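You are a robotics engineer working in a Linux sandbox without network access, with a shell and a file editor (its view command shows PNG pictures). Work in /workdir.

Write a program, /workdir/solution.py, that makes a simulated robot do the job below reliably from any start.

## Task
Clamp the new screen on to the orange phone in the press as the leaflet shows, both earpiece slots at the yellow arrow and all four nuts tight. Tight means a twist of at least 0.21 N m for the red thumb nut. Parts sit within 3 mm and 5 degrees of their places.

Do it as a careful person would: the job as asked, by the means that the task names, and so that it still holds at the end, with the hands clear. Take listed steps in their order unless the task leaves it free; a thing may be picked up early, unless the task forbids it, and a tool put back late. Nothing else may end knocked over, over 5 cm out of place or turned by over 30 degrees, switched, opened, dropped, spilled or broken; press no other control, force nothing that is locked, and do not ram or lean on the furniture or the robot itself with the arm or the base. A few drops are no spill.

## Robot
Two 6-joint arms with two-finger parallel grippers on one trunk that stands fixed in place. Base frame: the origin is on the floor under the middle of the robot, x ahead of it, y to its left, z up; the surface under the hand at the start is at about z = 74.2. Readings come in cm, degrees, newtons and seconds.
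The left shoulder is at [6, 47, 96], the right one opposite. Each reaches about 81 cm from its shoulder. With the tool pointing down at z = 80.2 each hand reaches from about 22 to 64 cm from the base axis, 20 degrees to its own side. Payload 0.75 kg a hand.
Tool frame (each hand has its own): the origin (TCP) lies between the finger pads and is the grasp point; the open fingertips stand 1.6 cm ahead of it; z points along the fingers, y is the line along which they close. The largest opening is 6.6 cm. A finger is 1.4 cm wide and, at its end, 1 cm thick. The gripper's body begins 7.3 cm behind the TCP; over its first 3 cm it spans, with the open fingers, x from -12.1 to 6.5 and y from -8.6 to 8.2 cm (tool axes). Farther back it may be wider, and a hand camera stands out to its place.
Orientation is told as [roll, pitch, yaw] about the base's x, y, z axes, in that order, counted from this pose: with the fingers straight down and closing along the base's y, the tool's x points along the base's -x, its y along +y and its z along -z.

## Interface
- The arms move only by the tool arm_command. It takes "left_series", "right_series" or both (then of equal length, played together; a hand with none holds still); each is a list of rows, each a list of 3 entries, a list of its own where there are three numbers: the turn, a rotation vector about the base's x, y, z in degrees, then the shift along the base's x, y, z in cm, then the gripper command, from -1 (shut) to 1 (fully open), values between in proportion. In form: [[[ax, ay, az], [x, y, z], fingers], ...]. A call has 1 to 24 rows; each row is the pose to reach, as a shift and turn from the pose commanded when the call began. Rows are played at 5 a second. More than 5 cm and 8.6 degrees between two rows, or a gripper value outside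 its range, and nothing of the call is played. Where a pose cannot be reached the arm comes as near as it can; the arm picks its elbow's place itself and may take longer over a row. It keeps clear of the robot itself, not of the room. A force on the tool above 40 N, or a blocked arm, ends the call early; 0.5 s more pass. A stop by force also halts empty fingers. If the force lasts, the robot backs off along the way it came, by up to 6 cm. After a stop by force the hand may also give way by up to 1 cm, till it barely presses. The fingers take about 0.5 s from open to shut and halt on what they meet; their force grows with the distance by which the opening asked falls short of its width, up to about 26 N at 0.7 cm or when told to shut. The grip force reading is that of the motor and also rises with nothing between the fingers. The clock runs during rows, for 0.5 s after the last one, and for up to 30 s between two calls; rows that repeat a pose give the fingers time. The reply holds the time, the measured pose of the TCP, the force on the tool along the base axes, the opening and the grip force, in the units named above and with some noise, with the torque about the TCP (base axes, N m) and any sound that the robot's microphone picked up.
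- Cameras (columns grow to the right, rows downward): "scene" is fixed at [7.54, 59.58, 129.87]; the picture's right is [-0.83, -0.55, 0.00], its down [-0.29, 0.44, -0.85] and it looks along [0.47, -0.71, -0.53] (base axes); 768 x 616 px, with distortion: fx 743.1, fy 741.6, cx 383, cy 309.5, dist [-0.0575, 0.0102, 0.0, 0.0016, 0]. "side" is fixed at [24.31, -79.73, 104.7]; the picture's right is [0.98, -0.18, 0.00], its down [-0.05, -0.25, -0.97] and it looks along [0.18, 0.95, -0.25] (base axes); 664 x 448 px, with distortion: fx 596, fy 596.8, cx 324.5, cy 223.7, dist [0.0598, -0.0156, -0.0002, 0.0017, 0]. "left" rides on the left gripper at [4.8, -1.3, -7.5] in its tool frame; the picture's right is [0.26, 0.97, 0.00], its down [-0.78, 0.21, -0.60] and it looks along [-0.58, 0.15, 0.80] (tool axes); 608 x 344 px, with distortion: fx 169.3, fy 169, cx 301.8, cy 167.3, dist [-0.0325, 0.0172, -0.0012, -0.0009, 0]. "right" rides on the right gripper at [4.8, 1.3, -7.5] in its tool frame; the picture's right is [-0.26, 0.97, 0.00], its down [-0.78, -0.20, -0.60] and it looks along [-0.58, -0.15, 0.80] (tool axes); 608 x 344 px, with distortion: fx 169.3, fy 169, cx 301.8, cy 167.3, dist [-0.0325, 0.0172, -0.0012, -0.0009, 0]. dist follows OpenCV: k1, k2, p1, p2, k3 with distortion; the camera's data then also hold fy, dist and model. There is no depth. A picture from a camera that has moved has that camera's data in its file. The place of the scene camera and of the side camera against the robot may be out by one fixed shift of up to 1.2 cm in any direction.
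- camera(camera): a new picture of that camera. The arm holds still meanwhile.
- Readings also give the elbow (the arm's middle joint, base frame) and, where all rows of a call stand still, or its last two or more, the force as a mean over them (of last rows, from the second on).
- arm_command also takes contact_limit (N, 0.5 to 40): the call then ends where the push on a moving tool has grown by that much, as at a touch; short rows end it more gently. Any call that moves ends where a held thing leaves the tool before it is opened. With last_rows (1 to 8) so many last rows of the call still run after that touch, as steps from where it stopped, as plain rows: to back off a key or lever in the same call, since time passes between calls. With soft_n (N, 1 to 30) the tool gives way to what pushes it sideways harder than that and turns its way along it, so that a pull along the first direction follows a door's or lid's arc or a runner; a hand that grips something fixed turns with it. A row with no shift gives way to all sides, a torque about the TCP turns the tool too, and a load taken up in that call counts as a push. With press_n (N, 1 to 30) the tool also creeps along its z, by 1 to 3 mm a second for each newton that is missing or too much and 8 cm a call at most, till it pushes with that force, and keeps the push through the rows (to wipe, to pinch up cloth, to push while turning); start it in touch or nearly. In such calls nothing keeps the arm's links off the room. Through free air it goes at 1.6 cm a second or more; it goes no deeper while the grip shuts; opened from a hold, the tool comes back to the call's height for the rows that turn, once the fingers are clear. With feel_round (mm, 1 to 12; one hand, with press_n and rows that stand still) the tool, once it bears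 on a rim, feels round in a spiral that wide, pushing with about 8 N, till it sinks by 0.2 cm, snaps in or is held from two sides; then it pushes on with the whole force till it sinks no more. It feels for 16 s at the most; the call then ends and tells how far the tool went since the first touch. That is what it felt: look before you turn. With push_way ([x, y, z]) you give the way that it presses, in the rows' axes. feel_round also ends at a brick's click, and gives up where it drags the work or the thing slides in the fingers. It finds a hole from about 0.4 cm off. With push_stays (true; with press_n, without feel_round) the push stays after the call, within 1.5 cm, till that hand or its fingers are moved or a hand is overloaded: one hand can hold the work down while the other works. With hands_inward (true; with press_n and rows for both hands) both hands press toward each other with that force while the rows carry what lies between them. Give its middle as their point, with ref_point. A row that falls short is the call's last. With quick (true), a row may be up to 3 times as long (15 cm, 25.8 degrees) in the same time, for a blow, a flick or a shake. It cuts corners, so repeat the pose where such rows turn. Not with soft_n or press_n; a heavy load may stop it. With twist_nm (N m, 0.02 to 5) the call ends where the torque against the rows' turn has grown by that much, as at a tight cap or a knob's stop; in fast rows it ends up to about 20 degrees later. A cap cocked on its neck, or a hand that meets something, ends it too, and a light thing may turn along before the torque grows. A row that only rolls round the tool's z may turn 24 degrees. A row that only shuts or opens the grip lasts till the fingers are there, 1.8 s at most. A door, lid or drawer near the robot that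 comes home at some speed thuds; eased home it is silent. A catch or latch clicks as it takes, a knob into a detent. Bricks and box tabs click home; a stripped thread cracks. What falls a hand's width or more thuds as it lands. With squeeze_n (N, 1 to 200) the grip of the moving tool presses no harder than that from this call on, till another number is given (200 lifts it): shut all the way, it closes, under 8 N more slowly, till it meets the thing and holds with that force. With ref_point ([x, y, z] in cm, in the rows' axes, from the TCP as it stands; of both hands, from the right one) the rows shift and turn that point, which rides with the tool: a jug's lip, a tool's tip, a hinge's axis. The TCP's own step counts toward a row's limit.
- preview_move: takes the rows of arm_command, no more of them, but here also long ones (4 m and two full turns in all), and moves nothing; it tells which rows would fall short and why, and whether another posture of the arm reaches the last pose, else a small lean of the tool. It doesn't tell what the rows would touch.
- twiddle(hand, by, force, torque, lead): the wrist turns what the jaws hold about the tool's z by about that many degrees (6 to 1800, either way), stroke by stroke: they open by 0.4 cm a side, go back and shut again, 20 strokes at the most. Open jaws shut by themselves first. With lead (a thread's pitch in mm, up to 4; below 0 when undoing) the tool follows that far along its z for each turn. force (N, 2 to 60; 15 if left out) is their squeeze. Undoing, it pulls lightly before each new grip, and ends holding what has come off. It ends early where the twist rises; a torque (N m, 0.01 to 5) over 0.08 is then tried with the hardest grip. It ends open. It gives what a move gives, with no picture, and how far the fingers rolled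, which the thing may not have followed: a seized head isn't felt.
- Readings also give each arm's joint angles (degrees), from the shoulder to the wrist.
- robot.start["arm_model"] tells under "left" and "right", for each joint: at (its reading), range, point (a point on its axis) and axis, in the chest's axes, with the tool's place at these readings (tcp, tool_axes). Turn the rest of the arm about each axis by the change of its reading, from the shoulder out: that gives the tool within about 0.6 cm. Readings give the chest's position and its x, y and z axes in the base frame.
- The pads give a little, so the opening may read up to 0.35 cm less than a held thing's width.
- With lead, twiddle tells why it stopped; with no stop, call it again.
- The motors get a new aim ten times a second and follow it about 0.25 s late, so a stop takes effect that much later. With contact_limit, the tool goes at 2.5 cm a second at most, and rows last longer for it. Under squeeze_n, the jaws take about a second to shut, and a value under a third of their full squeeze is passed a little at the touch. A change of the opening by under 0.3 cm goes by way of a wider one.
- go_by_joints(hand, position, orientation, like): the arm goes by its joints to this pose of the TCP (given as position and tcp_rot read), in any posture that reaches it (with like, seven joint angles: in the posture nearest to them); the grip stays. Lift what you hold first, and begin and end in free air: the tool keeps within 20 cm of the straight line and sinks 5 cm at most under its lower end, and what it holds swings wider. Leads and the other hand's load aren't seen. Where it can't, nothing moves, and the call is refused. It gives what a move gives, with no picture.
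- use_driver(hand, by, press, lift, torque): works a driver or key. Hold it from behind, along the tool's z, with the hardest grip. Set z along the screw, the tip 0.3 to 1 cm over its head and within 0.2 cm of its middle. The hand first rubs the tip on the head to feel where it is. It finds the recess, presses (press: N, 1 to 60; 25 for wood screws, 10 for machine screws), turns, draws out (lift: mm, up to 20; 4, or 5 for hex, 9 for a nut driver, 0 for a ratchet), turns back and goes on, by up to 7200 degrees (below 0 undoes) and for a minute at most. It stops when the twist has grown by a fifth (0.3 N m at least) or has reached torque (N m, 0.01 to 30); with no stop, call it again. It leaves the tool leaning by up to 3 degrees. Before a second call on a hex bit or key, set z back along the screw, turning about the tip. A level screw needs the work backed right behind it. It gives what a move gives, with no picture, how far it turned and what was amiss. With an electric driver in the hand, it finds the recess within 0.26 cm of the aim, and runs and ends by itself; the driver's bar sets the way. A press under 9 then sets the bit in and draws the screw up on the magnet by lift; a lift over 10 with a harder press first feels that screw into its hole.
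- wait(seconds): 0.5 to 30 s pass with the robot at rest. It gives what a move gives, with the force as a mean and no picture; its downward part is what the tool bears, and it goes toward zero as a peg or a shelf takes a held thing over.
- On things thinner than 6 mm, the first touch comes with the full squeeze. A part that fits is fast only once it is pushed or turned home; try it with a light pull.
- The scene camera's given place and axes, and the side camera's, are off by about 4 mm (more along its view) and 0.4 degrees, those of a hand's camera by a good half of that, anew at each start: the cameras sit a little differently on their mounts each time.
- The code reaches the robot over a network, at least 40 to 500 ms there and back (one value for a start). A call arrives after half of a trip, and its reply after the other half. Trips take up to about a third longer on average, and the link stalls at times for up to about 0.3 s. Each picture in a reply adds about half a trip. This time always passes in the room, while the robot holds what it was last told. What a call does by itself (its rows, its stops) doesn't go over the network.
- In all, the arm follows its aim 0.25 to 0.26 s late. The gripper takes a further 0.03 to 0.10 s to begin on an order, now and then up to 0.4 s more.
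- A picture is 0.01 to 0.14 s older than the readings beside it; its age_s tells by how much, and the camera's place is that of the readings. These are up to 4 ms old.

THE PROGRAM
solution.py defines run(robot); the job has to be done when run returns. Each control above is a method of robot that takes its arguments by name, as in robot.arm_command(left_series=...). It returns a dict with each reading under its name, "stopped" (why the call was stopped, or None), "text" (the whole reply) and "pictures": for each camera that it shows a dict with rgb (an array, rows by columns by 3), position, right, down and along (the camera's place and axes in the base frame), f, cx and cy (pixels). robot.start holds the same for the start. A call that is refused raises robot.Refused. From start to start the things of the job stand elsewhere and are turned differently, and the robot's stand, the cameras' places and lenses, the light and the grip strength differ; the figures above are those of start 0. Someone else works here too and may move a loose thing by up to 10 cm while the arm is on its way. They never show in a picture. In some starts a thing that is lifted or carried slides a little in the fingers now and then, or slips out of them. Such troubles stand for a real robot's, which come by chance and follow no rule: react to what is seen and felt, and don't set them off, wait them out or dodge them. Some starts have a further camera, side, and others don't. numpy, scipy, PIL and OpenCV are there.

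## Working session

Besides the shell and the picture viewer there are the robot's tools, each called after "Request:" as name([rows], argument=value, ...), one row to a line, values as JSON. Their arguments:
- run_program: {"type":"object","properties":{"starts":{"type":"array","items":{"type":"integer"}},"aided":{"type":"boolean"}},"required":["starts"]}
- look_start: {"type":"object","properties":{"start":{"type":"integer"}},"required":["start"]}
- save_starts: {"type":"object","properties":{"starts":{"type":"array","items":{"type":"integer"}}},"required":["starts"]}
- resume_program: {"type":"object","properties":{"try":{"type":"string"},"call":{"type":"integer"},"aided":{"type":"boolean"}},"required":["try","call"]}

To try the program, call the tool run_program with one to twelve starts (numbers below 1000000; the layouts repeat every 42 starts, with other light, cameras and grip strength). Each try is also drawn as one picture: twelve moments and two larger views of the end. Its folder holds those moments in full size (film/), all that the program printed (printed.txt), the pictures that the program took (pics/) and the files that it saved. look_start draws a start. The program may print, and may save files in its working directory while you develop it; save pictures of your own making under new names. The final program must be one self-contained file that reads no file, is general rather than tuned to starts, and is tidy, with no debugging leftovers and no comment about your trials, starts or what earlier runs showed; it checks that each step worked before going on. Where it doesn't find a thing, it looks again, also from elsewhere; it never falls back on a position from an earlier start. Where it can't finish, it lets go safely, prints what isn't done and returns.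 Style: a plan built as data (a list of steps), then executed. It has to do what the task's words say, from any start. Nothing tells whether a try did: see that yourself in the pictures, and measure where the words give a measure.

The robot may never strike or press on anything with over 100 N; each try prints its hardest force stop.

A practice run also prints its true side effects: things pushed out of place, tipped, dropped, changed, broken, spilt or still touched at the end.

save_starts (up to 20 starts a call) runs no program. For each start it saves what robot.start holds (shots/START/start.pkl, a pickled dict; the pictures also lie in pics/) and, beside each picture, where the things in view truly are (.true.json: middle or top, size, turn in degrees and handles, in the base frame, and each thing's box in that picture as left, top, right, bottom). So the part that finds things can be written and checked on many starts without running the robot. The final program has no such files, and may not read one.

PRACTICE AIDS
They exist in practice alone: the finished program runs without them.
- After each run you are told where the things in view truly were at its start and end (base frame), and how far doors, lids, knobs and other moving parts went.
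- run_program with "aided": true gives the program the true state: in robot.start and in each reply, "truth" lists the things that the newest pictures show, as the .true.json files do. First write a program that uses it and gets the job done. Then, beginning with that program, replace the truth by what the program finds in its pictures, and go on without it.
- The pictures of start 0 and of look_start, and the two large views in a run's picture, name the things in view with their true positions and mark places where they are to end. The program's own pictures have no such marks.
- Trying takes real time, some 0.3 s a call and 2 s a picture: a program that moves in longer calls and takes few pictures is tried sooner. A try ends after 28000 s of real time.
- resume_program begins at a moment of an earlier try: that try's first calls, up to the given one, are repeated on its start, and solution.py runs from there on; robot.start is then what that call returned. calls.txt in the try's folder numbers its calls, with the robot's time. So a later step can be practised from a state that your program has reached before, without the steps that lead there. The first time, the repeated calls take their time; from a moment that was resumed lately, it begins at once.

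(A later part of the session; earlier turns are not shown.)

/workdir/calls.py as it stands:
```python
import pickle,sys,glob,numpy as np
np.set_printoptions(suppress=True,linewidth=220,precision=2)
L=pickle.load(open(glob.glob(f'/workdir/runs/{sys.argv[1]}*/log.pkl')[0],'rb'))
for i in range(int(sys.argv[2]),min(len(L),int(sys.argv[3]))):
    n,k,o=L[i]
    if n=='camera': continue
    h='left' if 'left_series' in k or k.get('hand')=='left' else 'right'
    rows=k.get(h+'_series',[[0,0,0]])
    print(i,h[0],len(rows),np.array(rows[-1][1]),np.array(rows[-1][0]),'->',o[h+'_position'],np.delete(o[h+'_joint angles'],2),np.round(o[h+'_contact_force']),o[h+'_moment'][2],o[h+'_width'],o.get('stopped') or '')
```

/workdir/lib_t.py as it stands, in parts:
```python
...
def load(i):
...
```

```bash
cd /workdir && W=200 ./lg 027_start29 | sed -n '/STEP screw a nut on to stud 1/,$p' | sed 's/  */ /g' | head -150
```

```text
CHECKPOINT 4 call 164 STEP screw a nut on to stud 1 t=302
#164 t=302 route nut 4 [ 45.43 -30.01 74.2 ] yaw -2 cost 1.54 right lean 25 skew [0. 0. 0.] w 2.65
#173 t=317 down nut 4 miss [-0.14 -0.13 -0.13 -0.31 0.26 -0.49] w 4.36 Fz 3.90 tips [0.28 0.26] z -0.00 tilt 0.0
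#176 t=321 lifted nut 4 miss [-0.03 -0.08 -0.23 -0.52 0.13 -0.48] w 2.72 Fz -7.80 tips [0.18 0.17] z 2.11 tilt 0.0
 align [-0.07 -0.01 -0.33] looks 1 moves 3
#186 t=339 hover nut 4 miss [-0.07 -0.01 0.17 -0.18 -0.23 0.16] w 2.71 Fz 2.40 tips [0.15 0.15] in press [ 5.06 4.39 4.75 0.3 -0.03 -59.84]
#188 t=341 seated nut 4 miss [-0.02 0.04 0.14 0.3 0.2 -0.3 ] w 2.71 Fz 5.00 tips [0.13 0.12] in press [ 5. 4.43 4.72 -0.34 0.16 -60.3 ]
#191 t=344 left nut 4 miss [0. 0. 0. 0. 0. 0.] w 3.70 Fz -7.70 tips [3.47 3.45] in press [ 5.05 4.41 4.48 -0.45 0.68 -61. ]
#191 t=344 stroke right lean -30 sweep 55.00
#202 t=362 twist nut 4 55 z 4.50 Mz 0.07 w 2.54 F [-15. -15. 4.] P [51.84 1.9 ] -91.2 
#208 t=372 twist nut 4 55 z 4.47 Mz 0.05 w 2.55 F [-8. -9. 2.] P [51.82 1.91] -91.2 
#213 t=380 twist nut 4 55 z 4.45 Mz 0.10 w 2.55 F [-14. -15. 2.] P [51.79 1.89] -91.7 
#218 t=389 twist nut 4 55 z 4.43 Mz 0.10 w 2.57 F [-13. -14. 2.] P [51.76 1.85] -92.0 
#224 t=398 twist nut 4 55 z 4.42 Mz 0.04 w 2.55 F [-13. -14. 1.] P [51.67 1.82] -92.4 
#229 t=406 twist nut 4 55 z 4.39 Mz 0.08 w 2.54 F [-12. -12. -1.] P [51.67 1.81] -92.6 
#234 t=414 twist nut 4 55 z 4.37 Mz 0.05 w 2.56 F [-12. -14. 1.] P [51.67 1.8 ] -92.6 
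#239 t=423 twist nut 4 55 z 4.35 Mz 0.06 w 2.56 F [-11. -12. -0.] P [51.65 1.79] -92.7 
#244 t=431 twist nut 4 55 z 4.33 Mz 0.09 w 2.55 F [-10. -12. 0.] P [51.64 1.8 ] -92.8 
#249 t=439 twist nut 4 55 z 4.31 Mz 0.10 w 2.54 F [ -9. -10. 1.] P [51.62 1.77] -92.9 
#254 t=448 twist nut 4 55 z 4.30 Mz 0.07 w 2.53 F [-11. -12. -0.] P [51.61 1.77] -92.9 
#259 t=456 twist nut 4 55 z 4.28 Mz 0.08 w 2.54 F [-12. -12. 1.] P [51.63 1.77] -93.0 
#264 t=464 twist nut 4 55 z 4.27 Mz 0.06 w 2.54 F [-12. -12. 0.] P [51.63 1.78] -93.0 
#269 t=472 twist nut 4 55 z 4.25 Mz 0.10 w 2.57 F [-10. -13. 0.] P [51.63 1.77] -93.1 
#274 t=480 twist nut 4 55 z 4.22 Mz 0.06 w 2.55 F [-10. -12. 0.] P [51.61 1.77] -93.0 
#279 t=488 twist nut 4 55 z 4.21 Mz 0.08 w 2.55 F [-10. -13. 0.] P [51.61 1.76] -93.2 
#284 t=496 twist nut 4 55 z 4.19 Mz 0.08 w 2.55 F [-7. -8. 0.] P [51.6 1.74] -93.2 
#289 t=504 twist nut 4 55 z 4.17 Mz 0.07 w 2.55 F [ -9. -11. 1.] P [51.56 1.77] -93.3 
#294 t=513 twist nut 4 55 z 4.15 Mz 0.07 w 2.54 F [ -9. -11. -0.] P [51.55 1.73] -93.3 
#299 t=521 twist nut 4 55 z 4.13 Mz 0.12 w 2.57 F [-11. -13. 1.] P [51.53 1.72] -93.5 
#305 t=530 twist nut 4 55 z 4.12 Mz 0.08 w 2.54 F [ -9. -12. -1.] P [51.55 1.72] -93.5 
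#310 t=539 twist nut 4 55 z 4.10 Mz 0.08 w 2.56 F [ -9. -11. 0.] P [51.49 1.7 ] -93.9 
#315 t=547 twist nut 4 55 z 4.08 Mz 0.09 w 2.55 F [-12. -14. 1.] P [51.46 1.68] -94.1 
#321 t=556 twist nut 4 55 z 4.07 Mz 0.10 w 2.57 F [-11. -13. 0.] P [51.48 1.69] -94.2 
#326 t=564 twist nut 4 55 z 4.05 Mz 0.06 w 2.53 F [-12. -13. -0.] P [51.42 1.66] -94.3 
#332 t=574 twist nut 4 55 z 4.03 Mz 0.07 w 2.56 F [-12. -12. 2.] P [51.41 1.64] -94.5 
 align [ 0.14 -0.09 0.01] looks 1 moves 3
#340 t=585 twist nut 4 55 z 4.02 Mz 0.08 w 2.53 F [-12. -13. 3.] P [51.4 1.66] -94.4 
#346 t=594 twist nut 4 55 z 4.00 Mz 0.09 w 2.55 F [-12. -14. 0.] P [51.43 1.67] -94.5 
#351 t=603 twist nut 4 55 z 3.98 Mz 0.08 w 2.55 F [-11. -13. 0.] P [51.45 1.65] -94.6 
#356 t=611 twist nut 4 55 z 3.97 Mz 0.08 w 2.57 F [-10. -12. 2.] P [51.41 1.63] -94.8 
#361 t=619 twist nut 4 55 z 3.95 Mz 0.09 w 2.51 F [-10. -12. 0.] P [51.36 1.62] -94.9 
CHECKPOINT 5 call 363 STEP screw a nut on to stud 2 t=622
#363 t=622 route nut 2 [ 49.6 -19.9 74.21] yaw -0 cost 1.93 right lean 30 skew [0. 0. 0.] w 2.65
#373 t=636 down nut 2 miss [-0.09 0.15 -0.02 0.14 -0.01 0.24] w 4.44 Fz 4.60 tips [0.37 0.38] z 0.01 tilt 0.0
#376 t=640 lifted nut 2 miss [-0.13 0.07 -0.11 0.53 -1.35 0.14] w 2.55 Fz -7.80 tips [0.27 0.32] z 2.03 tilt 0.9
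#383 t=652 hover nut 2 miss [ 0.04 0.03 0.64 0.13 -0.16 0.03] w 2.55 Fz 4.10 tips [0.34 0.41] in press [ -5.09 -4.4 5.22 0.09 0.19 -44.98]
#385 t=654 seated nut 2 miss [ 0.04 0.02 -0.08 -0.42 -0.11 -0.59] w 2.55 Fz 6.60 tips [0.33 0.4 ] in press [ -5.06 -4.4 4.5 0.3 -0.34 -45.59]
#388 t=658 left nut 2 miss [0. 0. 0. 0. 0. 0.] w 3.53 Fz -7.30 tips [2.79 2.86] in press [ -5.07 -4.42 4.46 0.32 -0.2 -46.63]
#388 t=658 stroke left lean 0 sweep 335.00
#401 t=687 twist nut 2 335 z 4.51 Mz 0.06 w 2.57 F [-3. 3. -0.] P [51.39 1.52] -95.0 
#406 t=700 twist nut 2 335 z 4.38 Mz -0.02 w 2.72 F [-11. 11. -0.] P [51.37 1.54] -94.9 
 align [-0.01 0.14 -0.05] looks 1 moves 3
#414 t=716 twist nut 2 335 z 4.26 Mz 0.04 w 2.55 F [ 14. -16. -2.] P [51.37 1.57] -94.8 
#420 t=730 twist nut 2 335 z 4.13 Mz 0.06 w 2.55 F [1. 1. 0.] P [51.37 1.56] -94.9 
#425 t=742 twist nut 2 270 z 4.01 Mz 0.11 w 2.56 F [-4. 4. 1.] P [51.36 1.56] -94.8 
CHECKPOINT 6 call 427 STEP screw a nut on to stud 3 t=745
#427 t=745 route nut 1 [ 53.83 -14.69 74.22] yaw -1 cost 4.94 right lean -45 skew [0. 0. 0.] w 2.65
#436 t=762 down nut 1 miss [-0.14 -0.07 -0.21 0.21 0.26 -0.27] w 4.43 Fz 3.60 tips [0.19 0.18] z 0.00 tilt 0.0
#439 t=766 lifted nut 1 miss [-0.06 -0.01 -0.24 0.59 -0.07 -0.26] w 2.70 Fz -9.40 tips [0.17 0.14] z 1.72 tilt 1.2
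#447 t=780 TROUBLE screw a nut on to stud 3 : the right arm was stopped: stopped in row 3 (right hand): the force on the tool passed its limit at 40 N (the readings are from after the stop); the comma
 v120 right nut 2 FAIL 0.14 4/60 0.00
#456 t=792 aside nut 1 miss [0. 0. 0. 0. 0. 0.] w 3.52 Fz -9.50 tips [3.31 3.25] z 0.01 tilt 0.0
#456 t=792 route nut 1 [44.41 14.19 74.21] yaw 44 cost 1.20 left lean 25 skew [0. 0. 0.] w 2.65
 v121 left nut 2 FAIL 0.63 26/50 0.00
#467 t=813 down nut 1 miss [ 0.15 -0.01 0.08 -0.27 0.29 0.3 ] w 4.42 Fz 3.20 tips [0.48 0.47] z -0.00 tilt 0.0
#470 t=817 lifted nut 1 miss [ 0.1 0.08 0.09 -0.81 0.24 0.54] w 2.70 Fz -7.20 tips [0.49 0.5 ] z 1.93 tilt 0.8
#478 t=834 hover nut 1 miss [ 0.04 -0.06 0.64 -0.19 0.2 0.43] w 2.70 Fz 3.20 tips [0.55 0.55] in press [ -4.99 4.5 5.22 0.06 -0.32 -104.57]
#480 t=836 seated nut 1 miss [ 0.03 -0.03 -0.18 0.09 -0.05 0.37] w 2.70 Fz 7.60 tips [0.52 0.52] in press [ -5.03 4.48 4.4 -0.06 0.11 -104.63]
#483 t=840 left nut 1 miss [0. 0. 0. 0. 0. 0.] w 3.67 Fz -6.60 tips [3.83 3.86] in press [ -5.05 4.44 4.31 -0.37 0.22 -104.65]
#483 t=840 stroke left lean -20 sweep 65.00
 align [ 0.13 -0.11 0.2 ] looks 1 moves 3
#495 t=863 twist nut 1 65 z 4.47 Mz 0.06 w 2.71 F [-20. 13. 2.] P [51.37 1.42] -95.0 
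#500 t=873 twist nut 1 65 z 4.45 Mz 0.06 w 2.54 F [-11. 7. 2.] P [51.39 1.42] -95.0 
#505 t=882 twist nut 1 65 z 4.42 Mz 0.07 w 2.73 F [-18. 12. -0.] P [51.37 1.42] -95.0 
#511 t=893 twist nut 1 65 z 4.38 Mz 0.05 w 2.52 F [-20. 13. -0.] P [51.35 1.41] -95.0 
#516 t=903 twist nut 1 65 z 4.35 Mz 0.09 w 2.76 F [-12. 7. 2.] P [51.37 1.44] -94.8 
#522 t=914 twist nut 1 65 z 4.31 Mz 0.05 w 2.53 F [-19. 13. 0.] P [51.35 1.42] -94.8 
#527 t=924 twist nut 1 65 z 4.28 Mz 0.10 w 2.54 F [-17. 11. 0.] P [51.33 1.45] -94.7 
#533 t=935 twist nut 1 65 z 4.25 Mz 0.08 w 2.73 F [-20. 14. -1.] P [51.34 1.47] -94.6 
#538 t=945 twist nut 1 65 z 4.22 Mz 0.08 w 2.55 F [-19. 12. 2.] P [51.34 1.46] -94.7 
#544 t=956 twist nut 1 65 z 4.19 Mz 0.10 w 2.72 F [-12. 8. 2.] P [51.36 1.43] -94.7 
#550 t=967 twist nut 1 65 z 4.16 Mz 0.09 w 2.58 F [-22. 15. 3.] P [51.31 1.46] -94.6 
#555 t=976 twist nut 1 65 z 4.13 Mz 0.03 w 2.72 F [-9. 5. 2.] P [51.34 1.42] -94.5 
#561 t=987 twist nut 1 65 z 4.11 Mz 0.10 w 2.57 F [-18. 10. -0.] P [51.33 1.46] -94.6 
#566 t=997 twist nut 1 65 z 4.08 Mz 0.08 w 2.72 F [-19. 12. 2.] P [51.31 1.46] -94.5 
#572 t=1008 twist nut 1 65 z 4.05 Mz 0.09 w 2.53 F [-19. 13. -0.] P [51.32 1.45] -94.4 
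#577 t=1018 twist nut 1 65 z 4.03 Mz 0.05 w 2.74 F [-19. 12. 0.] P [51.34 1.48] -94.4 
#583 t=1029 twist nut 1 65 z 4.00 Mz 0.06 w 2.56 F [-8. 5. 2.] P [51.35 1.47] -94.4 
#588 t=1039 twist nut 1 65 z 3.97 Mz 0.05 w 2.72 F [-18. 11. -0.] P [51.31 1.47] -94.4 
#594 t=1050 twist nut 1 65 z 3.95 Mz 0.09 w 2.56 F [-19. 11. 3.] P [51.31 1.45] -94.4 
CHECKPOINT 7 call 596 STEP screw a nut on to stud 4 t=1053
#596 t=1053 route nut 3 [ 48.24 -13.41 74.21] yaw -1 cost 0.33 right lean 10 skew [0. 0. 0.] w 2.65
 v149 right nut 3 FAIL 0.00 0/50 0.00
#601 t=1065 TROUBLE screw a nut on to stud 4 : the nut 3 is not where it was
#605 t=1070 route nut 3 [ 51.66 -21.25 74.2 ] yaw -0 cost 0.40 right lean 10 skew [0. 0. 0.] w 2.65
#614 t=1092 down nut 3 miss [ 0.03 0.05 0.02 -0.06 -0.05 0.77] w 4.46 Fz 4.90 tips [0.43 0.42] z -0.04 tilt 7.2
#617 t=1097 lifted nut 3 miss [ 0.03 0.04 -0.1 -1.94 -0.3 -0.09] w 2.67 Fz -6.90 tips [0.32 0.31] z 1.86 tilt 5.5
 align [ 0.02 -0.03 0.02] looks 1 moves 3
#627 t=1122 hover nut 3 miss [ 0.02 -0.03 0.52 -0.18 0.13 -0.12] w 2.67 Fz 2.90 tips [0.4 0.4] in press [ 5.09 -4.42 5.1 -0.01 -0.23 -60.12]
#629 t=1123 seated nut 3 miss [-0.06 -0.01 -0.08 -0.11 -0.06 -0.15] w 2.67 Fz 6.80 tips [0.43 0.44] in press [ 5.07 -4.51 4.5 0.11 -0.06 -60.15]
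#632 t=1126 left nut 3 miss [0. 0. 0. 0. 0. 0.] w 3.71 Fz -5.90 tips [3.99 3.99] in press [ 5.07 -4.52 4.41 -0.44 -0.64 -59.38]
#632 t=1126 stroke right lean -10 sweep 155.00
#640 t=1143 twist nut 3 155 z 4.52 Mz 0.06 w 2.55 F [ -9. -12. 1.] P [51.26 1.48] -94.8 
#646 t=1159 twist nut 3 155 z 4.45 Mz 0.09 w 2.73 F [-14. -19. -0.] P [51.28 1.48] -94.8 
#651 t=1174 twist nut 3 155 z 4.40 Mz 0.07 w 2.63 F [-17. -22. 1.] P [51.28 1.48] -94.8 
#656 t=1188 twist nut 3 155 z 4.33 Mz 0.08 w 2.53 F [-16. -20. 0.] P [51.26 1.5 ] -94.8 
#662 t=1203 twist nut 3 155 z 4.28 Mz 0.02 w 2.76 F [-17. -22. -0.] P [51.28 1.49] -94.8 
#667 t=1219 twist nut 3 155 z 4.23 Mz 0.09 w 2.56 F [-4. -8. 2.] P [51.26 1.49] -94.8 
#672 t=1233 twist nut 3 155 z 4.17 Mz 0.07 w 2.73 F [-16. -20. 2.] P [51.28 1.49] -94.8 
#677 t=1248 twist nut 3 155 z 4.11 Mz 0.11 w 2.62 F [-15. -20. 1.] P [51.27 1.48] -94.8 
#682 t=1262 twist nut 3 155 z 4.05 Mz 0.05 w 2.55 F [ -9. -11. 0.] P [51.25 1.5 ] -94.8 
#688 t=1278 twist nut 3 155 z 4.00 Mz 0.06 w 2.73 F [-16. -20. 0.] P [51.28 1.48] -94.8 
#694 t=1291 twist nut 3 85 z 3.95 Mz 0.01 w 2.56 F [11. 11. -8.] P [51.28 1.5 ] -94.8 
CHECKPOINT 8 call 696 STEP level the plate t=1294
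#696 t=1294 stroke right lean -10 sweep 155.00
#718 t=1322 tight nut 3 155 z 3.91 w 2.50 G 29.10 P [51.26 1.5 ] -94.8 9 12 8 8 11 10 3 11 8 6 9 9 9
#729 t=1341 tight nut 3 155 z 3.86 w 2.70 G 29.20 P [51.25 1.5 ] -94.9 10 3 11 8 6 9 9 9 11 6 -1 5 9 4
#740 t=1360 tight nut 3 155 z 3.80 w 2.52 G 29.20 P [51.23 1.45] -94.9 9 9 11 6 -1 5 9 4 12 -1 0 2 3 5
#751 t=1380 tight nut 3 155 z 3.74 w 2.69 G 29.00 P [51.23 1.42] -94.9 9 4 12 -1 0 2 3 5 8 1 -1 4 7 8
#760 t=1394 tight nut 3 39 z 3.69 w 2.51 G 29.40 P [51.27 1.45] -94.8 -1 0 2 3 5 8 1 -1 4 7 8 38 39 35
CHECKPOINT 9 call 775 STEP tighten the nuts crosswise t=1421
#775 t=1421 stroke left lean -20 sweep 70.00
#794 t=1446 tight nut 1 70 z 4.02 w 2.69 G 29.40 P [51.26 1.43] -94.8 10 4 5 5 3 0 -3 6 14 5
#801 t=1458 tight nut 1 70 z 3.98 w 2.52 G 28.90 P [51.27 1.4 ] -94.7 10 4 5 5 3 0 -3 6 14 5 7 7 7
 align [-0. 0.02 -0.01] looks 1 moves 3
#811 t=1472 tight nut 1 70 z 3.95 w 2.65 G 29.20 P [51.26 1.48] -94.4 5 5 3 0 -3 6 14 5 7 7 7 0 8 10
#820 t=1486 tight nut 1 70 z 3.91 w 2.48 G 29.10 P [51.25 1.49] -94.2 0 -3 6 14 5 7 7 7 0 8 10 1 2 7
#828 t=1499 tight nut 1 70 z 3.88 w 2.67 G 28.80 P [51.19 1.57] -93.7 14 5 7 7 7 0 8 10 1 2 7 4 9 11
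 align [0.03 0.1 0.08] looks 1 moves 3
#838 t=1514 tight nut 1 70 z 3.85 w 2.52 G 28.70 P [51.19 1.58] -93.5 7 7 0 8 10 1 2 7 4 9 11 2 5 8
#845 t=1525 tight nut 1 70 z 3.83 w 2.68 G 29.10 P [51.16 1.62] -93.2 8 10 1 2 7 4 9 11 2 5 8 1 4 8
#854 t=1539 tight nut 1 70 z 3.79 w 2.51 G 29.50 P [51.19 1.61] -93.1 2 7 4 9 11 2 5 8 1 4 8 5 4 3
 v188 left nut 4 FAIL 0.66 28/57 0.00
#862 t=1552 tight nut 1 70 z 3.77 w 2.66 G 29.20 P [51.2 1.64] -93.1 9 11 2 5 8 1 4 8 5 4 3 0 7 6
#869 t=1563 tight nut 1 70 z 3.74 w 2.55 G 29.10 P [51.19 1.66] -92.9 5 8 1 4 8 5 4 3 0 7 6 3 -1 4
#877 t=1576 tight nut 1 70 z 3.71 w 2.65 G 29.30 P [51.19 1.66] -92.8 4 8 5 4 3 0 7 6 3 -1 4 4 -2 6
 v191 left nut 4 FAIL 0.66 29/56 0.00
#884 t=1588 tight nut 1 70 z 3.68 w 2.55 G 29.00 P [51.19 1.68] -92.8 4 3 0 7 6 3 -1 4 4 -2 6 5 6 5
#891 t=1599 tight nut 1 70 z 3.65 w 2.66 G 29.00 P [51.16 1.69] -92.7 7 6 3 -1 4 4 -2 6 5 6 5 2 -7 9
#898 t=1611 tight nut 1 70 z 3.62 w 2.52 G 28.70 P [51.18 1.73] -92.6 -1 4 4 -2 6 5 6 5 2 -7 9 5 27 47
#900 t=1615 stroke left lean 0 sweep 335.00
#928 t=1654 tight nut 2 335 z 3.96 w 2.50 G 29.30 P [51.15 1.74] -92.7 4 4 10 4 7 6 6 3 5 4 5 7 4 7
 v196 left nut 2 FAIL 0.00 0/50 0.00
#931 t=1659 TROUBLE tighten the nuts crosswise : the nut 2 is not where it was
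#933 t=1662 stroke left lean -20 sweep 80.00
#948 t=1682 tight nut 1 35 z 3.60 w 2.50 G 28.70 P [51.16 1.76] -92.6 22 15 7 1 35 39 42
 v201 scene nut 1 FAIL 0.61 33/55 0.00
#956 t=1703 route nut 2 [47.51 11.17 75.08] yaw 1 cost 0.33 left lean 10 skew [0. 0. 0.] w 2.65
 v202 left nut 2 FAIL 0.09 5/50 0.00
 v202 left nut 2 FAIL 0.33 15/50 0.00
```

```bash
cd /workdir && cat mont.py; grep -n "v19[3-7]" runs/027_start29/log.txt; python calls.py 027_start29 900 934
```

```text
import cv2,numpy as np,sys
def mont(files,out,cols=2,scale=1.0,crop=None):
    ims=[]
    for f in files:
        a=cv2.imread(f) if isinstance(f,str) else f
        if crop: a=a[crop[1]:crop[3],crop[0]:crop[2]]
        a=cv2.resize(a,None,fx=scale,fy=scale,interpolation=cv2.INTER_CUBIC if scale>1 else cv2.INTER_AREA)
        if isinstance(f,str): cv2.putText(a,f.split('/')[-1][:-4],(4,16),0,0.5,(0,0,255),1)
        ims.append(a)
    H=max(a.shape[0] for a in ims);W=max(a.shape[1] for a in ims)
    ims=[cv2.copyMakeBorder(a,0,H-a.shape[0],0,W-a.shape[1],0) for a in ims]
    while len(ims)%cols: ims.append(ims[0]*0)
    cv2.imwrite(out,np.vstack([np.hstack(ims[i:i+cols]) for i in range(0,len(ims),cols)]))
623:   v193 left press ok 0.97 85/390 0.04 lead 28.16
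624:   v193 left nut 4 ok 0.69 31/56 0.01
625:   v193 left nut 1 ok 0.96 48/50 0.01
628:   v194 left press ok 0.97 64/394 0.08 lead 28.16
629:   v194 left nut 3 ok 0.72 25/50 0.09
630:   v194 left nut 2 ok 0.85 43/50 0.04
631:   v195 left press ok 0.98 59/385 0.04 lead 28.16
632:   v195 left nut 2 ok 0.85 43/50 0.04
634:   v196 left press ok 0.88 43/394 0.05 lead 28.16
635:   v196 left nut 2 FAIL 0.00 0/50 0.00
636:   v196 left nut 2 FAIL 0.00 0/50 0.00
639:   v197 left press ok 1.00 76/393 0.10 lead 28.16
640:   v197 left nut 4 ok 0.86 44/51 0.03
641:   v197 left nut 1 ok 0.98 49/50 0.03
900 l 5 [ 0.26 -0.21  4.89] [-1.07 -0.67  1.56] -> [55.61, 6.96, 82.81] [ 34.9  62.3  33.2  13.6  71.9 -38.3] [ 2. -2. -7.] 0.03 4.04 
901 l 1 [-0.02  0.02  0.7 ] [ 0.01 -0.01  0.01] -> [55.69, 6.88, 83.62] [ 34.9  62.4  31.5  13.5  73.4 -38. ] [ 1. -2. -7.] 0.05 4.04 
902 l 20 [-5.05  0.15 -0.29] [ 1.22 27.56 97.71] -> [50.88, 7.2, 83.92] [39.8 57.5 39.   5.5 78.8 69.4] [ 22. -18.  -2.] -0.07 4.04 
903 l 19 [-4.19  0.66  0.01] [ 4.96  8.44 92.07] -> [46.69, 7.84, 84.18] [ 43.9  53.9  45.2  -0.1  83.5 166.7] [ 13. -12.  -4.] 0.02 4.04 
904 l 3 [ 0.14 -0.42 -1.64] [-1.18 -1.37 -0.35] -> [46.86, 7.44, 82.93] [ 44.1  53.8  47.8  -0.2  79.  166.7] [ 16. -16.  -2.] 0.02 4.04 
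906 l 2 [-0.61  0.49 -2.12] [ 2.34  1.96 -0.12] -> [46.55, 7.75, 82.01] [ 44.2  54.5  48.2  -0.5  79.4 166.6] [-6.  7.  1.] 0.03 4.04 
907 l 4 [ 0.09 -0.21 -2.21] [-0.43 -0.36  0.07] -> [46.62, 7.4, 79.99] [ 44.5  56.1  49.1  -0.6  76.1 166.9] [ 2. -1.  4.] -0.03 4.04 
909 l 4 [0. 0. 0.] [0. 0. 0.] -> [46.64, 7.45, 79.94] [ 44.4  56.1  49.2  -0.6  76.  166.9] [ 1. -1.  5.] -0.02 2.57 
910 l 2 [-0.  0.  0.] [ 0.01  0.07 -5.  ] -> [46.64, 7.45, 79.93] [ 44.4  56.1  49.2  -0.6  76.  162.6] [ 2. -2.  5.] 0.0 2.56 
911 l 2 [0. 0. 0.] [ 0.01  0.07 -5.  ] -> [46.64, 7.45, 79.93] [ 44.4  56.1  49.2  -0.6  76.  157.3] [ 2. -2.  4.] 0.03 2.56 
912 l 2 [0. 0. 0.] [ 0.01  0.07 -5.  ] -> [46.63, 7.45, 79.93] [ 44.4  56.1  49.2  -0.6  76.  152.5] [10. -8.  6.] 0.04 2.56 
913 l 2 [0. 0. 0.] [ 0.01  0.07 -5.  ] -> [46.63, 7.46, 79.93] [ 44.4  56.1  49.2  -0.7  76.  147.4] [ 6. -5.  5.] 0.03 2.51 
914 l 2 [0. 0. 0.] [ 0.01  0.07 -5.  ] -> [46.63, 7.46, 79.93] [ 44.4  56.1  49.2  -0.6  76.  142.7] [-4.  5.  3.] 0.07 2.51 
915 l 2 [0. 0. 0.] [ 0.01  0.07 -5.  ] -> [46.63, 7.46, 79.92] [ 44.4  56.1  49.2  -0.7  76.  137.6] [ 3. -2.  6.] 0.04 2.51 
916 l 2 [0. 0. 0.] [ 0.01  0.07 -5.  ] -> [46.63, 7.46, 79.92] [ 44.5  56.1  49.3  -0.7  76.  132.2] [10. -9.  5.] 0.04 2.51 
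917 l 2 [0. 0. 0.] [ 0.01  0.07 -5.  ] -> [46.63, 7.46, 79.92] [ 44.5  56.1  49.2  -0.8  76.  127.7] [-2.  3.  4.] 0.1 2.51 
918 l 4 [0. 0. 0.] [  0.05   0.39 -28.  ] -> [46.63, 7.46, 79.9] [44.5 56.  49.4 -0.8 75.8 99.6] [ 10. -10.   6.] 0.04 2.5 
919 l 4 [0. 0. 0.] [  0.05   0.39 -28.  ] -> [46.63, 7.46, 79.89] [44.5 55.9 49.7 -0.9 75.5 71.7] [-3.  2.  4.] 0.07 2.5 
920 l 4 [ 0. -0. -0.] [  0.05   0.39 -28.  ] -> [46.62, 7.47, 79.88] [44.5 55.7 50.  -0.9 75.3 44. ] [-3.  3.  3.] 0.06 2.5 
921 l 4 [ 0. -0. -0.] [  0.05   0.39 -28.  ] -> [46.61, 7.47, 79.86] [44.5 55.5 50.6 -0.8 74.7 15.7] [ 5. -4.  3.] 0.06 2.5 
922 l 4 [ 0. -0. -0.] [  0.05   0.39 -28.  ] -> [46.61, 7.47, 79.84] [ 44.4  55.5  50.5  -0.6  74.7 -12.5] [ 11. -11.   4.] 0.03 2.5 
923 l 4 [-0. -0. -0.] [  0.05   0.39 -28.  ] -> [46.61, 7.47, 79.84] [ 44.4  55.5  50.5  -0.6  74.7 -40.5] [-7.  7.  2.] 0.05 2.5 
924 l 4 [-0. -0. -0.] [  0.05   0.39 -28.  ] -> [46.64, 7.5, 79.79] [ 44.4  55.5  50.6  -0.5  74.6 -68.6] [ 14. -13.   6.] 0.04 2.5 
925 l 4 [-0. -0. -0.] [  0.05   0.39 -28.  ] -> [46.64, 7.5, 79.78] [ 44.3  55.6  50.4  -0.3  74.8 -96.6] [12. -9.  4.] 0.05 2.5 
926 l 4 [-0.  0. -0.] [  0.05   0.39 -28.  ] -> [46.64, 7.49, 79.78] [  44.3   55.8   50.    -0.3   75.1 -124.8] [ 11. -10.   4.] 0.07 2.5 
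927 l 4 [-0.  0.  0.] [  0.05   0.39 -28.  ] -> [46.64, 7.49, 79.78] [  44.3   55.9   49.8   -0.2   75.3 -152.8] [-5.  6.  0.] 0.04 2.5 
928 l 3 [-0.  0.  0.] [  0.03   0.21 -15.  ] -> [46.63, 7.49, 79.77] [  44.3   56.1   49.4   -0.3   75.8 -167.6] [ 5. -4.  3.] 0.07 2.5 
929 l 1 [0. 0. 0.] [0. 0. 0.] -> [46.68, 7.46, 79.78] [  44.3   56.1   49.3   -0.3   75.7 -167.7] [ 9. -9.  1.] -0.01 4.02 
930 l 17 [-0.  0.  0.] [  0.04   0.35 -25.  ] -> [43.4, 4.76, 79.63] [ 48.2  56.1  49.8   0.8  76.  166.6] [-8. -3. -2.] -0.09 3.85 
932 l 1 [0. 0. 0.] [0. 0. 0.] -> [43.01, 4.38, 79.66] [ 48.7  56.1  49.7   1.   76.1 166.8] [-18.   6.   1.] -0.06 4.88 
933 l 6 [-3.12 -3.15  4.21] [-1.77  0.12 -3.64] -> [42.91, 4.57, 81.98] [ 48.7  54.6  48.1   0.8  79.9 166.9] [ 3. -4. -6.] -0.02 5.07 
```

View /workdir/runs/027_start29/fail_196_nut2.jpg

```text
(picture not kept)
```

```bash
cd /workdir && cat calls.py; ls runs | tr '\n' ' '; cat > t12.py <<'EOF'
import pickle,glob,numpy as np,sys
np.set_printoptions(suppress=True,precision=2,linewidth=200)
for d in sorted(glob.glob('runs/02[3-9]*')+glob.glob('runs/03*')):
    try: L=pickle.load(open(d+'/log.pkl','rb'))
    except Exception as e: continue
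    out=[]
    for i in range(1,len(L)):
        n,k,o=L[i]
        if n!='arm_command': continue
        h='left' if 'left_series' in k else 'right'
        rows=k[h+'_series']; sh=max(np.linalg.norm(r[1]) for r in rows); rot=max(np.linalg.norm(r[0]) for r in rows)
        if sh<0.05 and rot>40:
            j=i-1
            while j>=0 and h+'_position' not in L[j][2]: j-=1
            dp=np.array(o[h+'_position'])-L[j][2][h+'_position']
            out.append((i,rows[-1][2]>-0.9,np.linalg.norm(dp[:2]),dp[2]))
    op=np.array([x[2] for x in out if x[1]]); cl=np.array([x[2] for x in out if not x[1]])
    print(d,'open',len(op),np.sort(op)[-5:],'closed',len(cl),np.sort(cl)[-5:],[(x[0],round(x[2],1),round(x[3],1)) for x in out if x[2]>0.4 or abs(x[3])>0.4])
EOF
python t12.py
```

```text
import pickle,sys,glob,numpy as np
np.set_printoptions(suppress=True,linewidth=220,precision=2)
L=pickle.load(open(glob.glob(f'/workdir/runs/{sys.argv[1]}*/log.pkl')[0],'rb'))
for i in range(int(sys.argv[2]),min(len(L),int(sys.argv[3]))):
    n,k,o=L[i]
    if n=='camera': continue
    h='left' if 'left_series' in k or k.get('hand')=='left' else 'right'
    rows=k.get(h+'_series',[[0,0,0]])
    print(i,h[0],len(rows),np.array(rows[-1][1]),np.array(rows[-1][0]),'->',o[h+'_position'],np.delete(o[h+'_joint angles'],2),np.round(o[h+'_contact_force']),o[h+'_moment'][2],o[h+'_width'],o.get('stopped') or '')
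004_start21 005_start0 006_start13 006_start2 007_start2 008_start2 008_start23 009_start13 010_start13 011_start2 012_start2 013_start2 014_start2 015_start2 016_start2 017_start2 018_start2 018_start3 019_start2 020_start2 021_start2 022_start2 023_start2 024_start2 025_start29 025_start5 026_start29 026_start39 026_start8 027_start29 027_start47 027_start8 runs/023_start2 open 3 [0.16 0.21 0.51] closed 0 [] [(137, np.float64(0.5), np.float64(0.5))]
runs/024_start2 open 0 [] closed 0 [] []
runs/025_start29 open 0 [] closed 0 [] []
runs/025_start5 open 17 [0.27 0.29 0.34 0.39 0.42] closed 15 [0.34 0.4  0.46 0.48 0.56] [(386, np.float64(0.6), np.float64(-0.3)), (440, np.float64(0.4), np.float64(0.1)), (442, np.float64(0.4), np.float64(0.3)), (446, np.float64(0.5), np.float64(0.2)), (452, np.float64(0.5), np.float64(0.2))]
runs/026_start29 open 0 [] closed 0 [] []
runs/026_start39 open 0 [] closed 0 [] []
runs/026_start8 open 24 [0.19 0.19 0.19 0.23 0.24] closed 24 [0.12 0.15 0.19 0.24 0.35] [(163, np.float64(0.1), np.float64(0.7)), (171, np.float64(0.2), np.float64(-0.6)), (593, np.float64(0.2), np.float64(-0.6))]
runs/027_start29 open 5 [0.11 0.23 0.25 0.31 4.25] closed 5 [0.03 0.05 0.24 0.25 0.36] [(930, np.float64(4.2), np.float64(-0.2))]
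runs/027_start47 open 18 [0.17 0.22 0.23 0.26 0.28] closed 16 [0.11 0.22 0.23 0.24 0.29] []
runs/027_start8 open 21 [0.22 0.27 0.27 0.28 0.3 ] closed 24 [0.19 0.2  0.23 0.26 0.44] [(154, np.float64(0.0), np.float64(0.5)), (156, np.float64(0.2), np.float64(-0.5)), (160, np.float64(0.2), np.float64(1.0)), (172, np.float64(0.1), np.float64(0.7)), (174, np.float64(0.3), np.float64(-0.6)), (346, np.float64(0.4), np.float64(-0.0))]
```

```bash
cd /workdir && python calls.py 027_start8 146 182; W=200 ./lg 027_start8 | sed -n '/STEP screw a nut on to stud 1/,/STEP screw a nut on to stud 2/p' | sed 's/  */ /g'; python calls.py 027_start8 540 558
```

```text
146 l 2 [-0.11 -0.31  0.43] [-0.21 -0.64 -0.49] -> [43.7, 2.89, 80.98] [ 49.6  55.6  48.1  -0.3  74.  166.9] [ 16. -19.  -5.] 0.0 3.91 
147 l 4 [0. 0. 0.] [0. 0. 0.] -> [43.7, 2.92, 81.05] [ 49.6  55.5  48.1  -0.4  74.2 166.9] [-8.  9. -3.] -0.01 2.71 
148 l 22 [-0.   -0.01  0.  ] [-1.34  1.39 24.93] -> [43.66, 3.08, 81.31] [  49.6   55.5   47.6   -0.6   75.3 -167.3] [ 10. -10.  -1.] 0.04 2.56 
149 l 1 [0. 0. 0.] [0. 0. 0.] -> [43.73, 2.92, 81.13] [  49.6   55.5   48.1   -0.6   74.2 -167.8] [ 1. -2. -5.] 0.0 4.04 
150 l 17 [ 0.    0.01 -0.  ] [  1.34  -1.39 -24.93] -> [43.76, 2.79, 81.28] [ 49.6  55.4  47.9  -0.4  74.2 166.9] [ 6. -8. -3.] 0.0 4.04 
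152 l 2 [ 0.14  0.19 -0.15] [-0.23  0.39 -0.11] -> [43.7, 3.01, 80.82] [ 49.4  55.4  48.8   0.   73.5 166.5] [ 5. -5. -5.] 0.02 4.04 
153 l 4 [0. 0. 0.] [0. 0. 0.] -> [43.68, 3.05, 80.85] [ 49.4  55.3  48.9   0.1  73.6 166.4] [ 13. -18.   1.] -0.01 2.72 
154 l 22 [-0.   -0.01  0.  ] [-1.03  1.34 24.94] -> [43.7, 3.07, 81.3] [  49.5   55.1   48.4   -0.3   74.5 -167.9] [ 11. -13.   2.] 0.06 2.55 
155 l 1 [0. 0. 0.] [0. 0. 0.] -> [43.78, 2.95, 81.33] [  49.5   55.1   48.4   -0.3   74.  -168.3] [ 3. -3. -2.] 0.01 4.05 
156 l 17 [ 0.    0.01 -0.  ] [  1.03  -1.34 -24.94] -> [43.85, 3.09, 80.82] [ 49.2  55.6  48.4   0.2  73.9 166.3] [ 9. -9. -6.] 0.03 4.05 
158 l 2 [-0.04 -0.34  0.16] [-0.09 -0.63  0.13] -> [43.67, 2.9, 80.84] [ 49.5  55.6  48.3  -0.1  73.8 166.6] [ 6. -7. -4.] 0.0 4.05 
159 l 4 [0. 0. 0.] [0. 0. 0.] -> [43.77, 2.8, 80.98] [ 49.6  55.6  48.2  -0.4  73.7 166.8] [ 12. -13.   0.] 0.04 2.74 
160 l 22 [-0.   -0.01  0.  ] [-1.33  1.4  24.93] -> [43.83, 2.62, 81.97] [49.6 56.1 45.1 -0.1 76.9 -7.9] [ 5. -6.  0.] -0.04 0.54 stopped in row 13 (left hand): the held thing left the tool; the commanded pose is now the measured one
161 l 1 [ 0.3  -0.35  1.51] [-1.26 -1.07 -0.  ] -> [43.8, 2.64, 82.07] [49.5 56.1 45.   0.1 77.2 -8. ] [ 5. -8. -6.] 0.03 1.71 
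162 l 5 [ 0.04 -0.04  3.65] [-0.58 -0.5   0.  ] -> [44.01, 2.41, 85.53] [49.5 54.3 41.8  0.  81.3 -8. ] [ 3. -3. -6.] 0.0 1.71 
163 l 1 [-0.02  0.02  0.7 ] [ 0. -0.  0.] -> [44.01, 2.39, 86.33] [49.5 53.6 41.6  0.  81.8 -8. ] [ 3. -5. -7.] 0.0 4.0 
164 l 18 [-0.09  0.25 -1.35] [-4.93  6.05 91.81] -> [44.11, 2.65, 85.53] [49.6 54.3 41.8 -0.8 81.6 84.5] [ 4. -6. -5.] -0.02 4.0 
165 l 17 [-0.01  0.41 -1.32] [-4.07  5.1  82.82] -> [44.03, 2.88, 85.02] [ 49.4  54.3  42.7  -0.4  81.1 166.8] [-2.  2. -1.] -0.02 4.0 
166 l 4 [-0.34  0.09 -2.28] [-0.16  0.28 -0.87] -> [43.73, 3.17, 82.54] [ 49.3  54.5  47.2  -0.2  76.6 166.4] [ 10. -13.  -0.] 0.02 4.0 
168 l 5 [-0.29  0.13 -3.8 ] [1.1  1.25 0.56] -> [43.58, 3.13, 79.95] [ 49.3  56.8  47.7   0.2  74.4 166.8] [-2.  3.  4.] -0.01 4.0 
170 l 2 [ 0.43 -0.37  2.38] [-1.58 -2.   -0.75] -> [43.64, 3.17, 80.06] [ 49.3  56.5  48.1   0.   74.1 166.1] [ 2. -3. -7.] 0.01 4.0 
171 l 4 [0. 0. 0.] [0. 0. 0.] -> [43.66, 3.07, 80.47] [ 49.4  55.8  48.7  -0.1  73.6 166.2] [-3.  4. -3.] -0.01 2.72 
172 l 22 [-0.   -0.01  0.  ] [-1.16  1.2  24.94] -> [43.63, 3.12, 81.14] [  49.6   55.4   48.2   -0.5   74.7 -168.5] [-5.  7. -0.] 0.03 2.56 
173 l 1 [0. 0. 0.] [0. 0. 0.] -> [43.79, 2.85, 81.07] [  49.5   55.4   48.3   -0.3   73.7 -168.6] [ 12. -13.  -1.] -0.01 4.07 
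174 l 17 [ 0.    0.01 -0.  ] [  1.16  -1.2  -24.94] -> [43.8, 3.12, 80.44] [ 49.3  56.   48.4  -0.1  73.7 165.9] [ 13. -14.  -4.] 0.0 4.07 
176 l 2 [-0.14 -0.25  0.36] [-0.73  0.1   0.59] -> [43.63, 2.89, 80.7] [ 49.4  55.5  48.9   0.4  73.3 166.4] [ 16. -19.  -3.] -0.01 4.07 
177 l 4 [0. 0. 0.] [0. 0. 0.] -> [43.71, 2.97, 80.72] [ 49.2  55.4  48.9   0.5  73.3 166.3] [ 5. -6. -3.] -0.05 2.73 
178 l 22 [-0.   -0.01  0.  ] [-1.2   1.6  26.58] -> [43.55, 3.17, 81.07] [  49.4   55.2   48.8    0.    74.4 -166.2] [  8. -10.   1.] 0.01 2.55 
179 l 1 [0. 0. 0.] [0. 0. 0.] -> [43.66, 2.86, 81.11] [  49.5   55.1   48.8    0.    73.5 -166.4] [ 7. -8. -3.] 0.03 4.04 
180 l 5 [ 0.03 -0.02  3.99] [-0.55 -0.5  -0.03] -> [43.66, 2.84, 84.36] [  49.5   52.9   46.8    0.1   77.5 -166.5] [ 3. -2. -6.] 0.0 4.04 
181 l 8 [ -6.81 -15.09  -5.01] [-18.59 -19.97  -9.44] -> [37.1, -12.78, 81.53] [  64.9   57.2   49.9  -11.8   42.5 -154.5] [ 1. -2.  4.] 0.1 4.42 
CHECKPOINT 4 call 104 STEP screw a nut on to stud 1 t=181
#104 t=181 route nut 1 [ 40.56 -17.36 74.21] yaw 0 cost 1.05 right lean -20 skew [0. 0. 0.] w 2.65
#114 t=200 down nut 1 miss [ 0.12 0.1 -0.07 0.18 0.19 0.39] w 4.43 Fz 2.90 tips [0.33 0.33] z 0.01 tilt 0.0
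#117 t=204 lifted nut 1 miss [ 0.07 -0.1 -0.05 0.41 0.47 0.32] w 2.70 Fz -7.70 tips [0.34 0.35] z 2.01 tilt 0.4
#126 t=220 hover nut 1 miss [-0.03 -0.06 0.4 -0.25 0.14 0.31] w 2.70 Fz 4.50 tips [0.37 0.36] in press [ 5.12 4.41 4.98 -0.37 0.09 150.31]
#128 t=221 seated nut 1 miss [ 0.09 0.05 -0.11 -0.29 0.32 -0.25] w 2.68 Fz 6.80 tips [0.35 0.35] in press [ 5.02 4.53 4.47 -0.5 0.32 149.75]
#131 t=225 left nut 1 miss [0. 0. 0. 0. 0. 0.] w 3.70 Fz -7.20 tips [3.47 3.47] in press [ 5. 4.53 4.43 -0.45 -0.01 150.11]
#131 t=225 stroke left lean 0 sweep 335.00
#141 t=249 twist nut 1 335 z 4.52 Mz 0.03 w 2.55 F [-7. 8. 0.] P [39.37 9.06] -89.9 
#148 t=263 twist nut 1 335 z 4.41 Mz 0.04 w 2.56 F [ 10. -10. -1.] P [39.38 9.07] -89.9 
#154 t=277 twist nut 1 335 z 4.29 Mz 0.06 w 2.55 F [ 11. -13. 2.] P [39.37 9.08] -89.9 
#160 t=289 TROUBLE screw a nut on to stud 1 : the left arm was stopped: stopped in row 13 (left hand): the held thing left the tool; the commanded pose is now the measured one
#162 t=291 stroke left lean 0 sweep 335.00
#172 t=314 twist nut 1 335 z 4.16 Mz 0.03 w 2.56 F [-5. 7. -0.] P [39.37 9.06] -89.9 
#178 t=327 twist nut 1 333 z 4.04 Mz 0.01 w 2.55 F [ 8. -10. 1.] P [39.36 9.07] -89.9 
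CHECKPOINT 5 call 180 STEP screw a nut on to stud 2 t=330
540 l 2 [ 0.42 -0.12  0.1 ] [-0.72 -0.37  0.21] -> [34.62, 13.28, 80.35] [ 49.8  29.9  98.6  -0.3  49.5 166.6] [-0. -1. -5.] -0.04 3.97 
541 l 4 [0. 0. 0.] [0. 0. 0.] -> [34.63, 13.28, 80.37] [ 49.6  29.9  98.6   0.3  49.5 166.1] [ 1. -4. -2.] 0.0 2.6 
542 l 4 [0.01 0.   0.  ] [  1.5   -1.68 -27.41] -> [34.57, 13.26, 80.37] [ 49.8  29.9  98.6  -0.1  49.6 139.8] [ 2. -3. -0.] 0.13 2.6 
543 l 4 [0.01 0.   0.  ] [  1.45  -1.63 -26.58] -> [34.54, 13.27, 80.36] [ 49.8  29.9  98.7  -0.1  49.7 112.8] [ 0. -2. -1.] 0.04 2.59 
544 l 4 [ 0.01 -0.    0.  ] [  1.45  -1.63 -26.58] -> [34.49, 13.31, 80.35] [49.9 29.9 98.7 -0.4 49.7 86.3] [-3.  3.  0.] -0.01 2.59 
545 l 4 [ 0. -0.  0.] [  1.53  -1.71 -27.91] -> [34.46, 13.34, 80.33] [49.9 29.9 98.8 -0.4 49.8 58.9] [ 1. -4.  1.] 0.16 2.59 
546 l 4 [ 0.   -0.01  0.  ] [  1.32  -1.48 -24.09] -> [34.47, 13.44, 80.33] [49.8 29.8 98.9 -0.4 49.8 34.5] [ 0. -0. -0.] 0.18 2.59 
547 l 4 [-0.   -0.01  0.  ] [  1.23  -1.38 -22.42] -> [34.51, 13.48, 80.33] [49.8 29.8 99.1 -0.4 49.5 12.8] [-2.  0.  0.] 0.25 2.58 
548 l 3 [-0. -0.  0.] [  0.91  -1.02 -16.61] -> [34.56, 13.48, 80.31] [49.7 29.7 99.1 -0.3 49.4 -3.4] [ 1. -3. -1.] 0.2 2.61 
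549 l 3 [-0. -0.  0.] [  0.91  -1.02 -16.61] -> [34.65, 13.21, 80.35] [ 49.8  29.7  99.1  -0.3  48.7 -20.4] [ 4. -7.  0.] 0.21 2.68 
550 l 4 [-0. -0. -0.] [  1.09  -1.22 -19.93] -> [34.54, 13.06, 80.36] [ 49.9  29.7  99.1   0.   48.5 -41.6] [ 1. -3. -2.] 0.18 2.52 
551 l 4 [-0. -0. -0.] [  1.09  -1.22 -19.93] -> [34.42, 12.95, 80.37] [ 50.   29.7  99.1   0.4  48.5 -60. ] [ 2. -7. -1.] 0.33 2.58 
552 l 3 [-0.  0. -0.] [ 0.54 -0.61 -9.97] -> [34.23, 12.78, 80.37] [ 50.3  29.7  99.1   0.6  48.5 -70.8] [ 1. -6. -0.] 0.25 2.6 
553 l 3 [-0.  0. -0.] [ 0.54 -0.61 -9.97] -> [33.9, 12.72, 80.37] [ 50.6  29.6  99.2   0.7  48.9 -81.7] [-3. -2.  0.] 0.09 2.42 
554 l 3 [-0.  0. -0.] [  0.91  -1.02 -16.61] -> [33.18, 12.35, 80.33] [ 51.4  29.7  99.2   1.3  49.2 -99.4] [ 1. -1. -1.] 0.0 0.01 stopped in row 3 (left hand): the held thing left the tool; the commanded pose is now the measured one
555 l 1 [ 0.36 -0.45  1.16] [-1.29 -1.03  0.  ] -> [33.18, 12.3, 80.5] [ 51.5  29.5  99.1   1.2  49.4 -99.4] [ 2. -2. -7.] 0.05 1.19 
556 l 5 [ 0.14 -0.18  3.49] [-0.78 -0.61 -0.01] -> [33.43, 11.93, 84.02] [ 51.5  25.7  97.6   1.2  53.6 -99.4] [ 0. -1. -7.] 0.02 1.19 
557 l 19 [ 3.67  0.49 -1.18] [ -2.54   7.29 100.37] -> [37.3, 12.22, 83.89] [47.9 29.9 90.5  0.3 57.3 -1.8] [-8.  9.  0.] -0.03 3.99 
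```

```bash
cd /workdir && cat > t13.py <<'EOF'
import pickle,glob,numpy as np,sys,collections
np.set_printoptions(suppress=True,precision=2,linewidth=200)
for d in sorted(glob.glob('runs/02[5-9]*')+glob.glob('runs/03*')):
    try: L=pickle.load(open(d+'/log.pkl','rb'))
    except Exception as e: continue
    B=collections.defaultdict(list)
    for i in range(1,len(L)):
        n,k,o=L[i]
        if n!='arm_command': continue
        h='left' if 'left_series' in k else 'right'
        rows=k[h+'_series']; sh=max(np.linalg.norm(r[1]) for r in rows); rot=max(np.linalg.norm(r[0]) for r in rows)
        if sh<0.05:
            j=i-1
            while j>=0 and h+'_position' not in L[j][2]: j-=1
            p=L[j][2]
            dp=np.array(o[h+'_position'])-p[h+'_position']; q=np.delete(o[h+'_joint angles'],2)
            dF=np.array(o[h+'_contact_force'])-p[h+'_contact_force']
            B[h,int(q[2]//10)*10].append((np.linalg.norm(dp[:2]),abs(dp[2]),np.linalg.norm(dF[:2])))
    print(d)
    for k in sorted(B):
        a=np.array(B[k])
        if len(a)>7: print('  ',k,len(a),'med',np.median(a,0),'p90',np.percentile(a,90,axis=0))
EOF
python t13.py
```

```text
runs/025_start29
runs/025_start5
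   ('left', 30) 32 med [ 0.15  0.08 14.63] p90 [ 0.25  0.4  41.37]
   ('left', 40) 10 med [0.04 0.02 6.03] p90 [ 0.13  0.2  10.88]
   ('left', 50) 11 med [0.14 0.1  3.97] p90 [ 0.4   0.28 12.59]
   ('left', 60) 133 med [0.05 0.01 5.23] p90 [ 0.26  0.16 14.63]
   ('left', 80) 21 med [0.16 0.02 5.86] p90 [0.31 0.2  9.88]
   ('left', 90) 52 med [0.07 0.01 4.09] p90 [0.13 0.04 7.49]
runs/026_start29
runs/026_start39
runs/026_start8
   ('left', 40) 58 med [0.06 0.02 8.43] p90 [ 0.23  0.27 23.4 ]
   ('left', 70) 119 med [0.04 0.01 3.19] p90 [ 0.12  0.1  10.92]
   ('left', 90) 59 med [0.05 0.01 3.04] p90 [0.1  0.07 8.46]
runs/027_start29
   ('left', 30) 70 med [ 0.08  0.01 17.86] p90 [ 0.19  0.08 34.51]
   ('left', 40) 60 med [0.04 0.01 8.36] p90 [ 0.24  0.13 20.25]
   ('left', 50) 8 med [0.01 0.01 6.4 ] p90 [ 0.04  0.03 26.22]
   ('right', 30) 33 med [0.06 0.03 6.58] p90 [ 0.38  0.17 24.4 ]
   ('right', 40) 41 med [ 0.09  0.02 12.62] p90 [ 0.17  0.09 26.62]
   ('right', 50) 37 med [0.33 0.03 4.55] p90 [ 0.56  0.1  14.81]
runs/027_start47
   ('left', 30) 36 med [ 0.1   0.05 14.65] p90 [ 0.23  0.28 37.07]
   ('left', 40) 22 med [0.02 0.01 2.72] p90 [ 0.07  0.07 15.08]
   ('left', 50) 12 med [0.11 0.07 6.24] p90 [ 0.34  0.28 17.12]
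   ('left', 60) 157 med [0.04 0.01 4.75] p90 [ 0.14  0.09 14.6 ]
   ('left', 80) 53 med [0.05 0.01 3.98] p90 [0.13 0.07 9.03]
   ('left', 90) 18 med [0.06 0.01 3.47] p90 [0.14 0.04 8.42]
runs/027_start8
   ('left', 40) 29 med [0.11 0.14 8.65] p90 [ 0.26  0.53 25.57]
   ('left', 50) 31 med [0.03 0.01 4.9 ] p90 [ 0.06  0.04 26.58]
   ('left', 70) 145 med [0.04 0.01 4.66] p90 [ 0.15  0.12 12.36]
   ('left', 80) 18 med [0.02 0.01 3.45] p90 [0.09 0.02 8.07]
   ('left', 90) 86 med [0.03 0.01 2.35] p90 [0.16 0.06 6.88]
```

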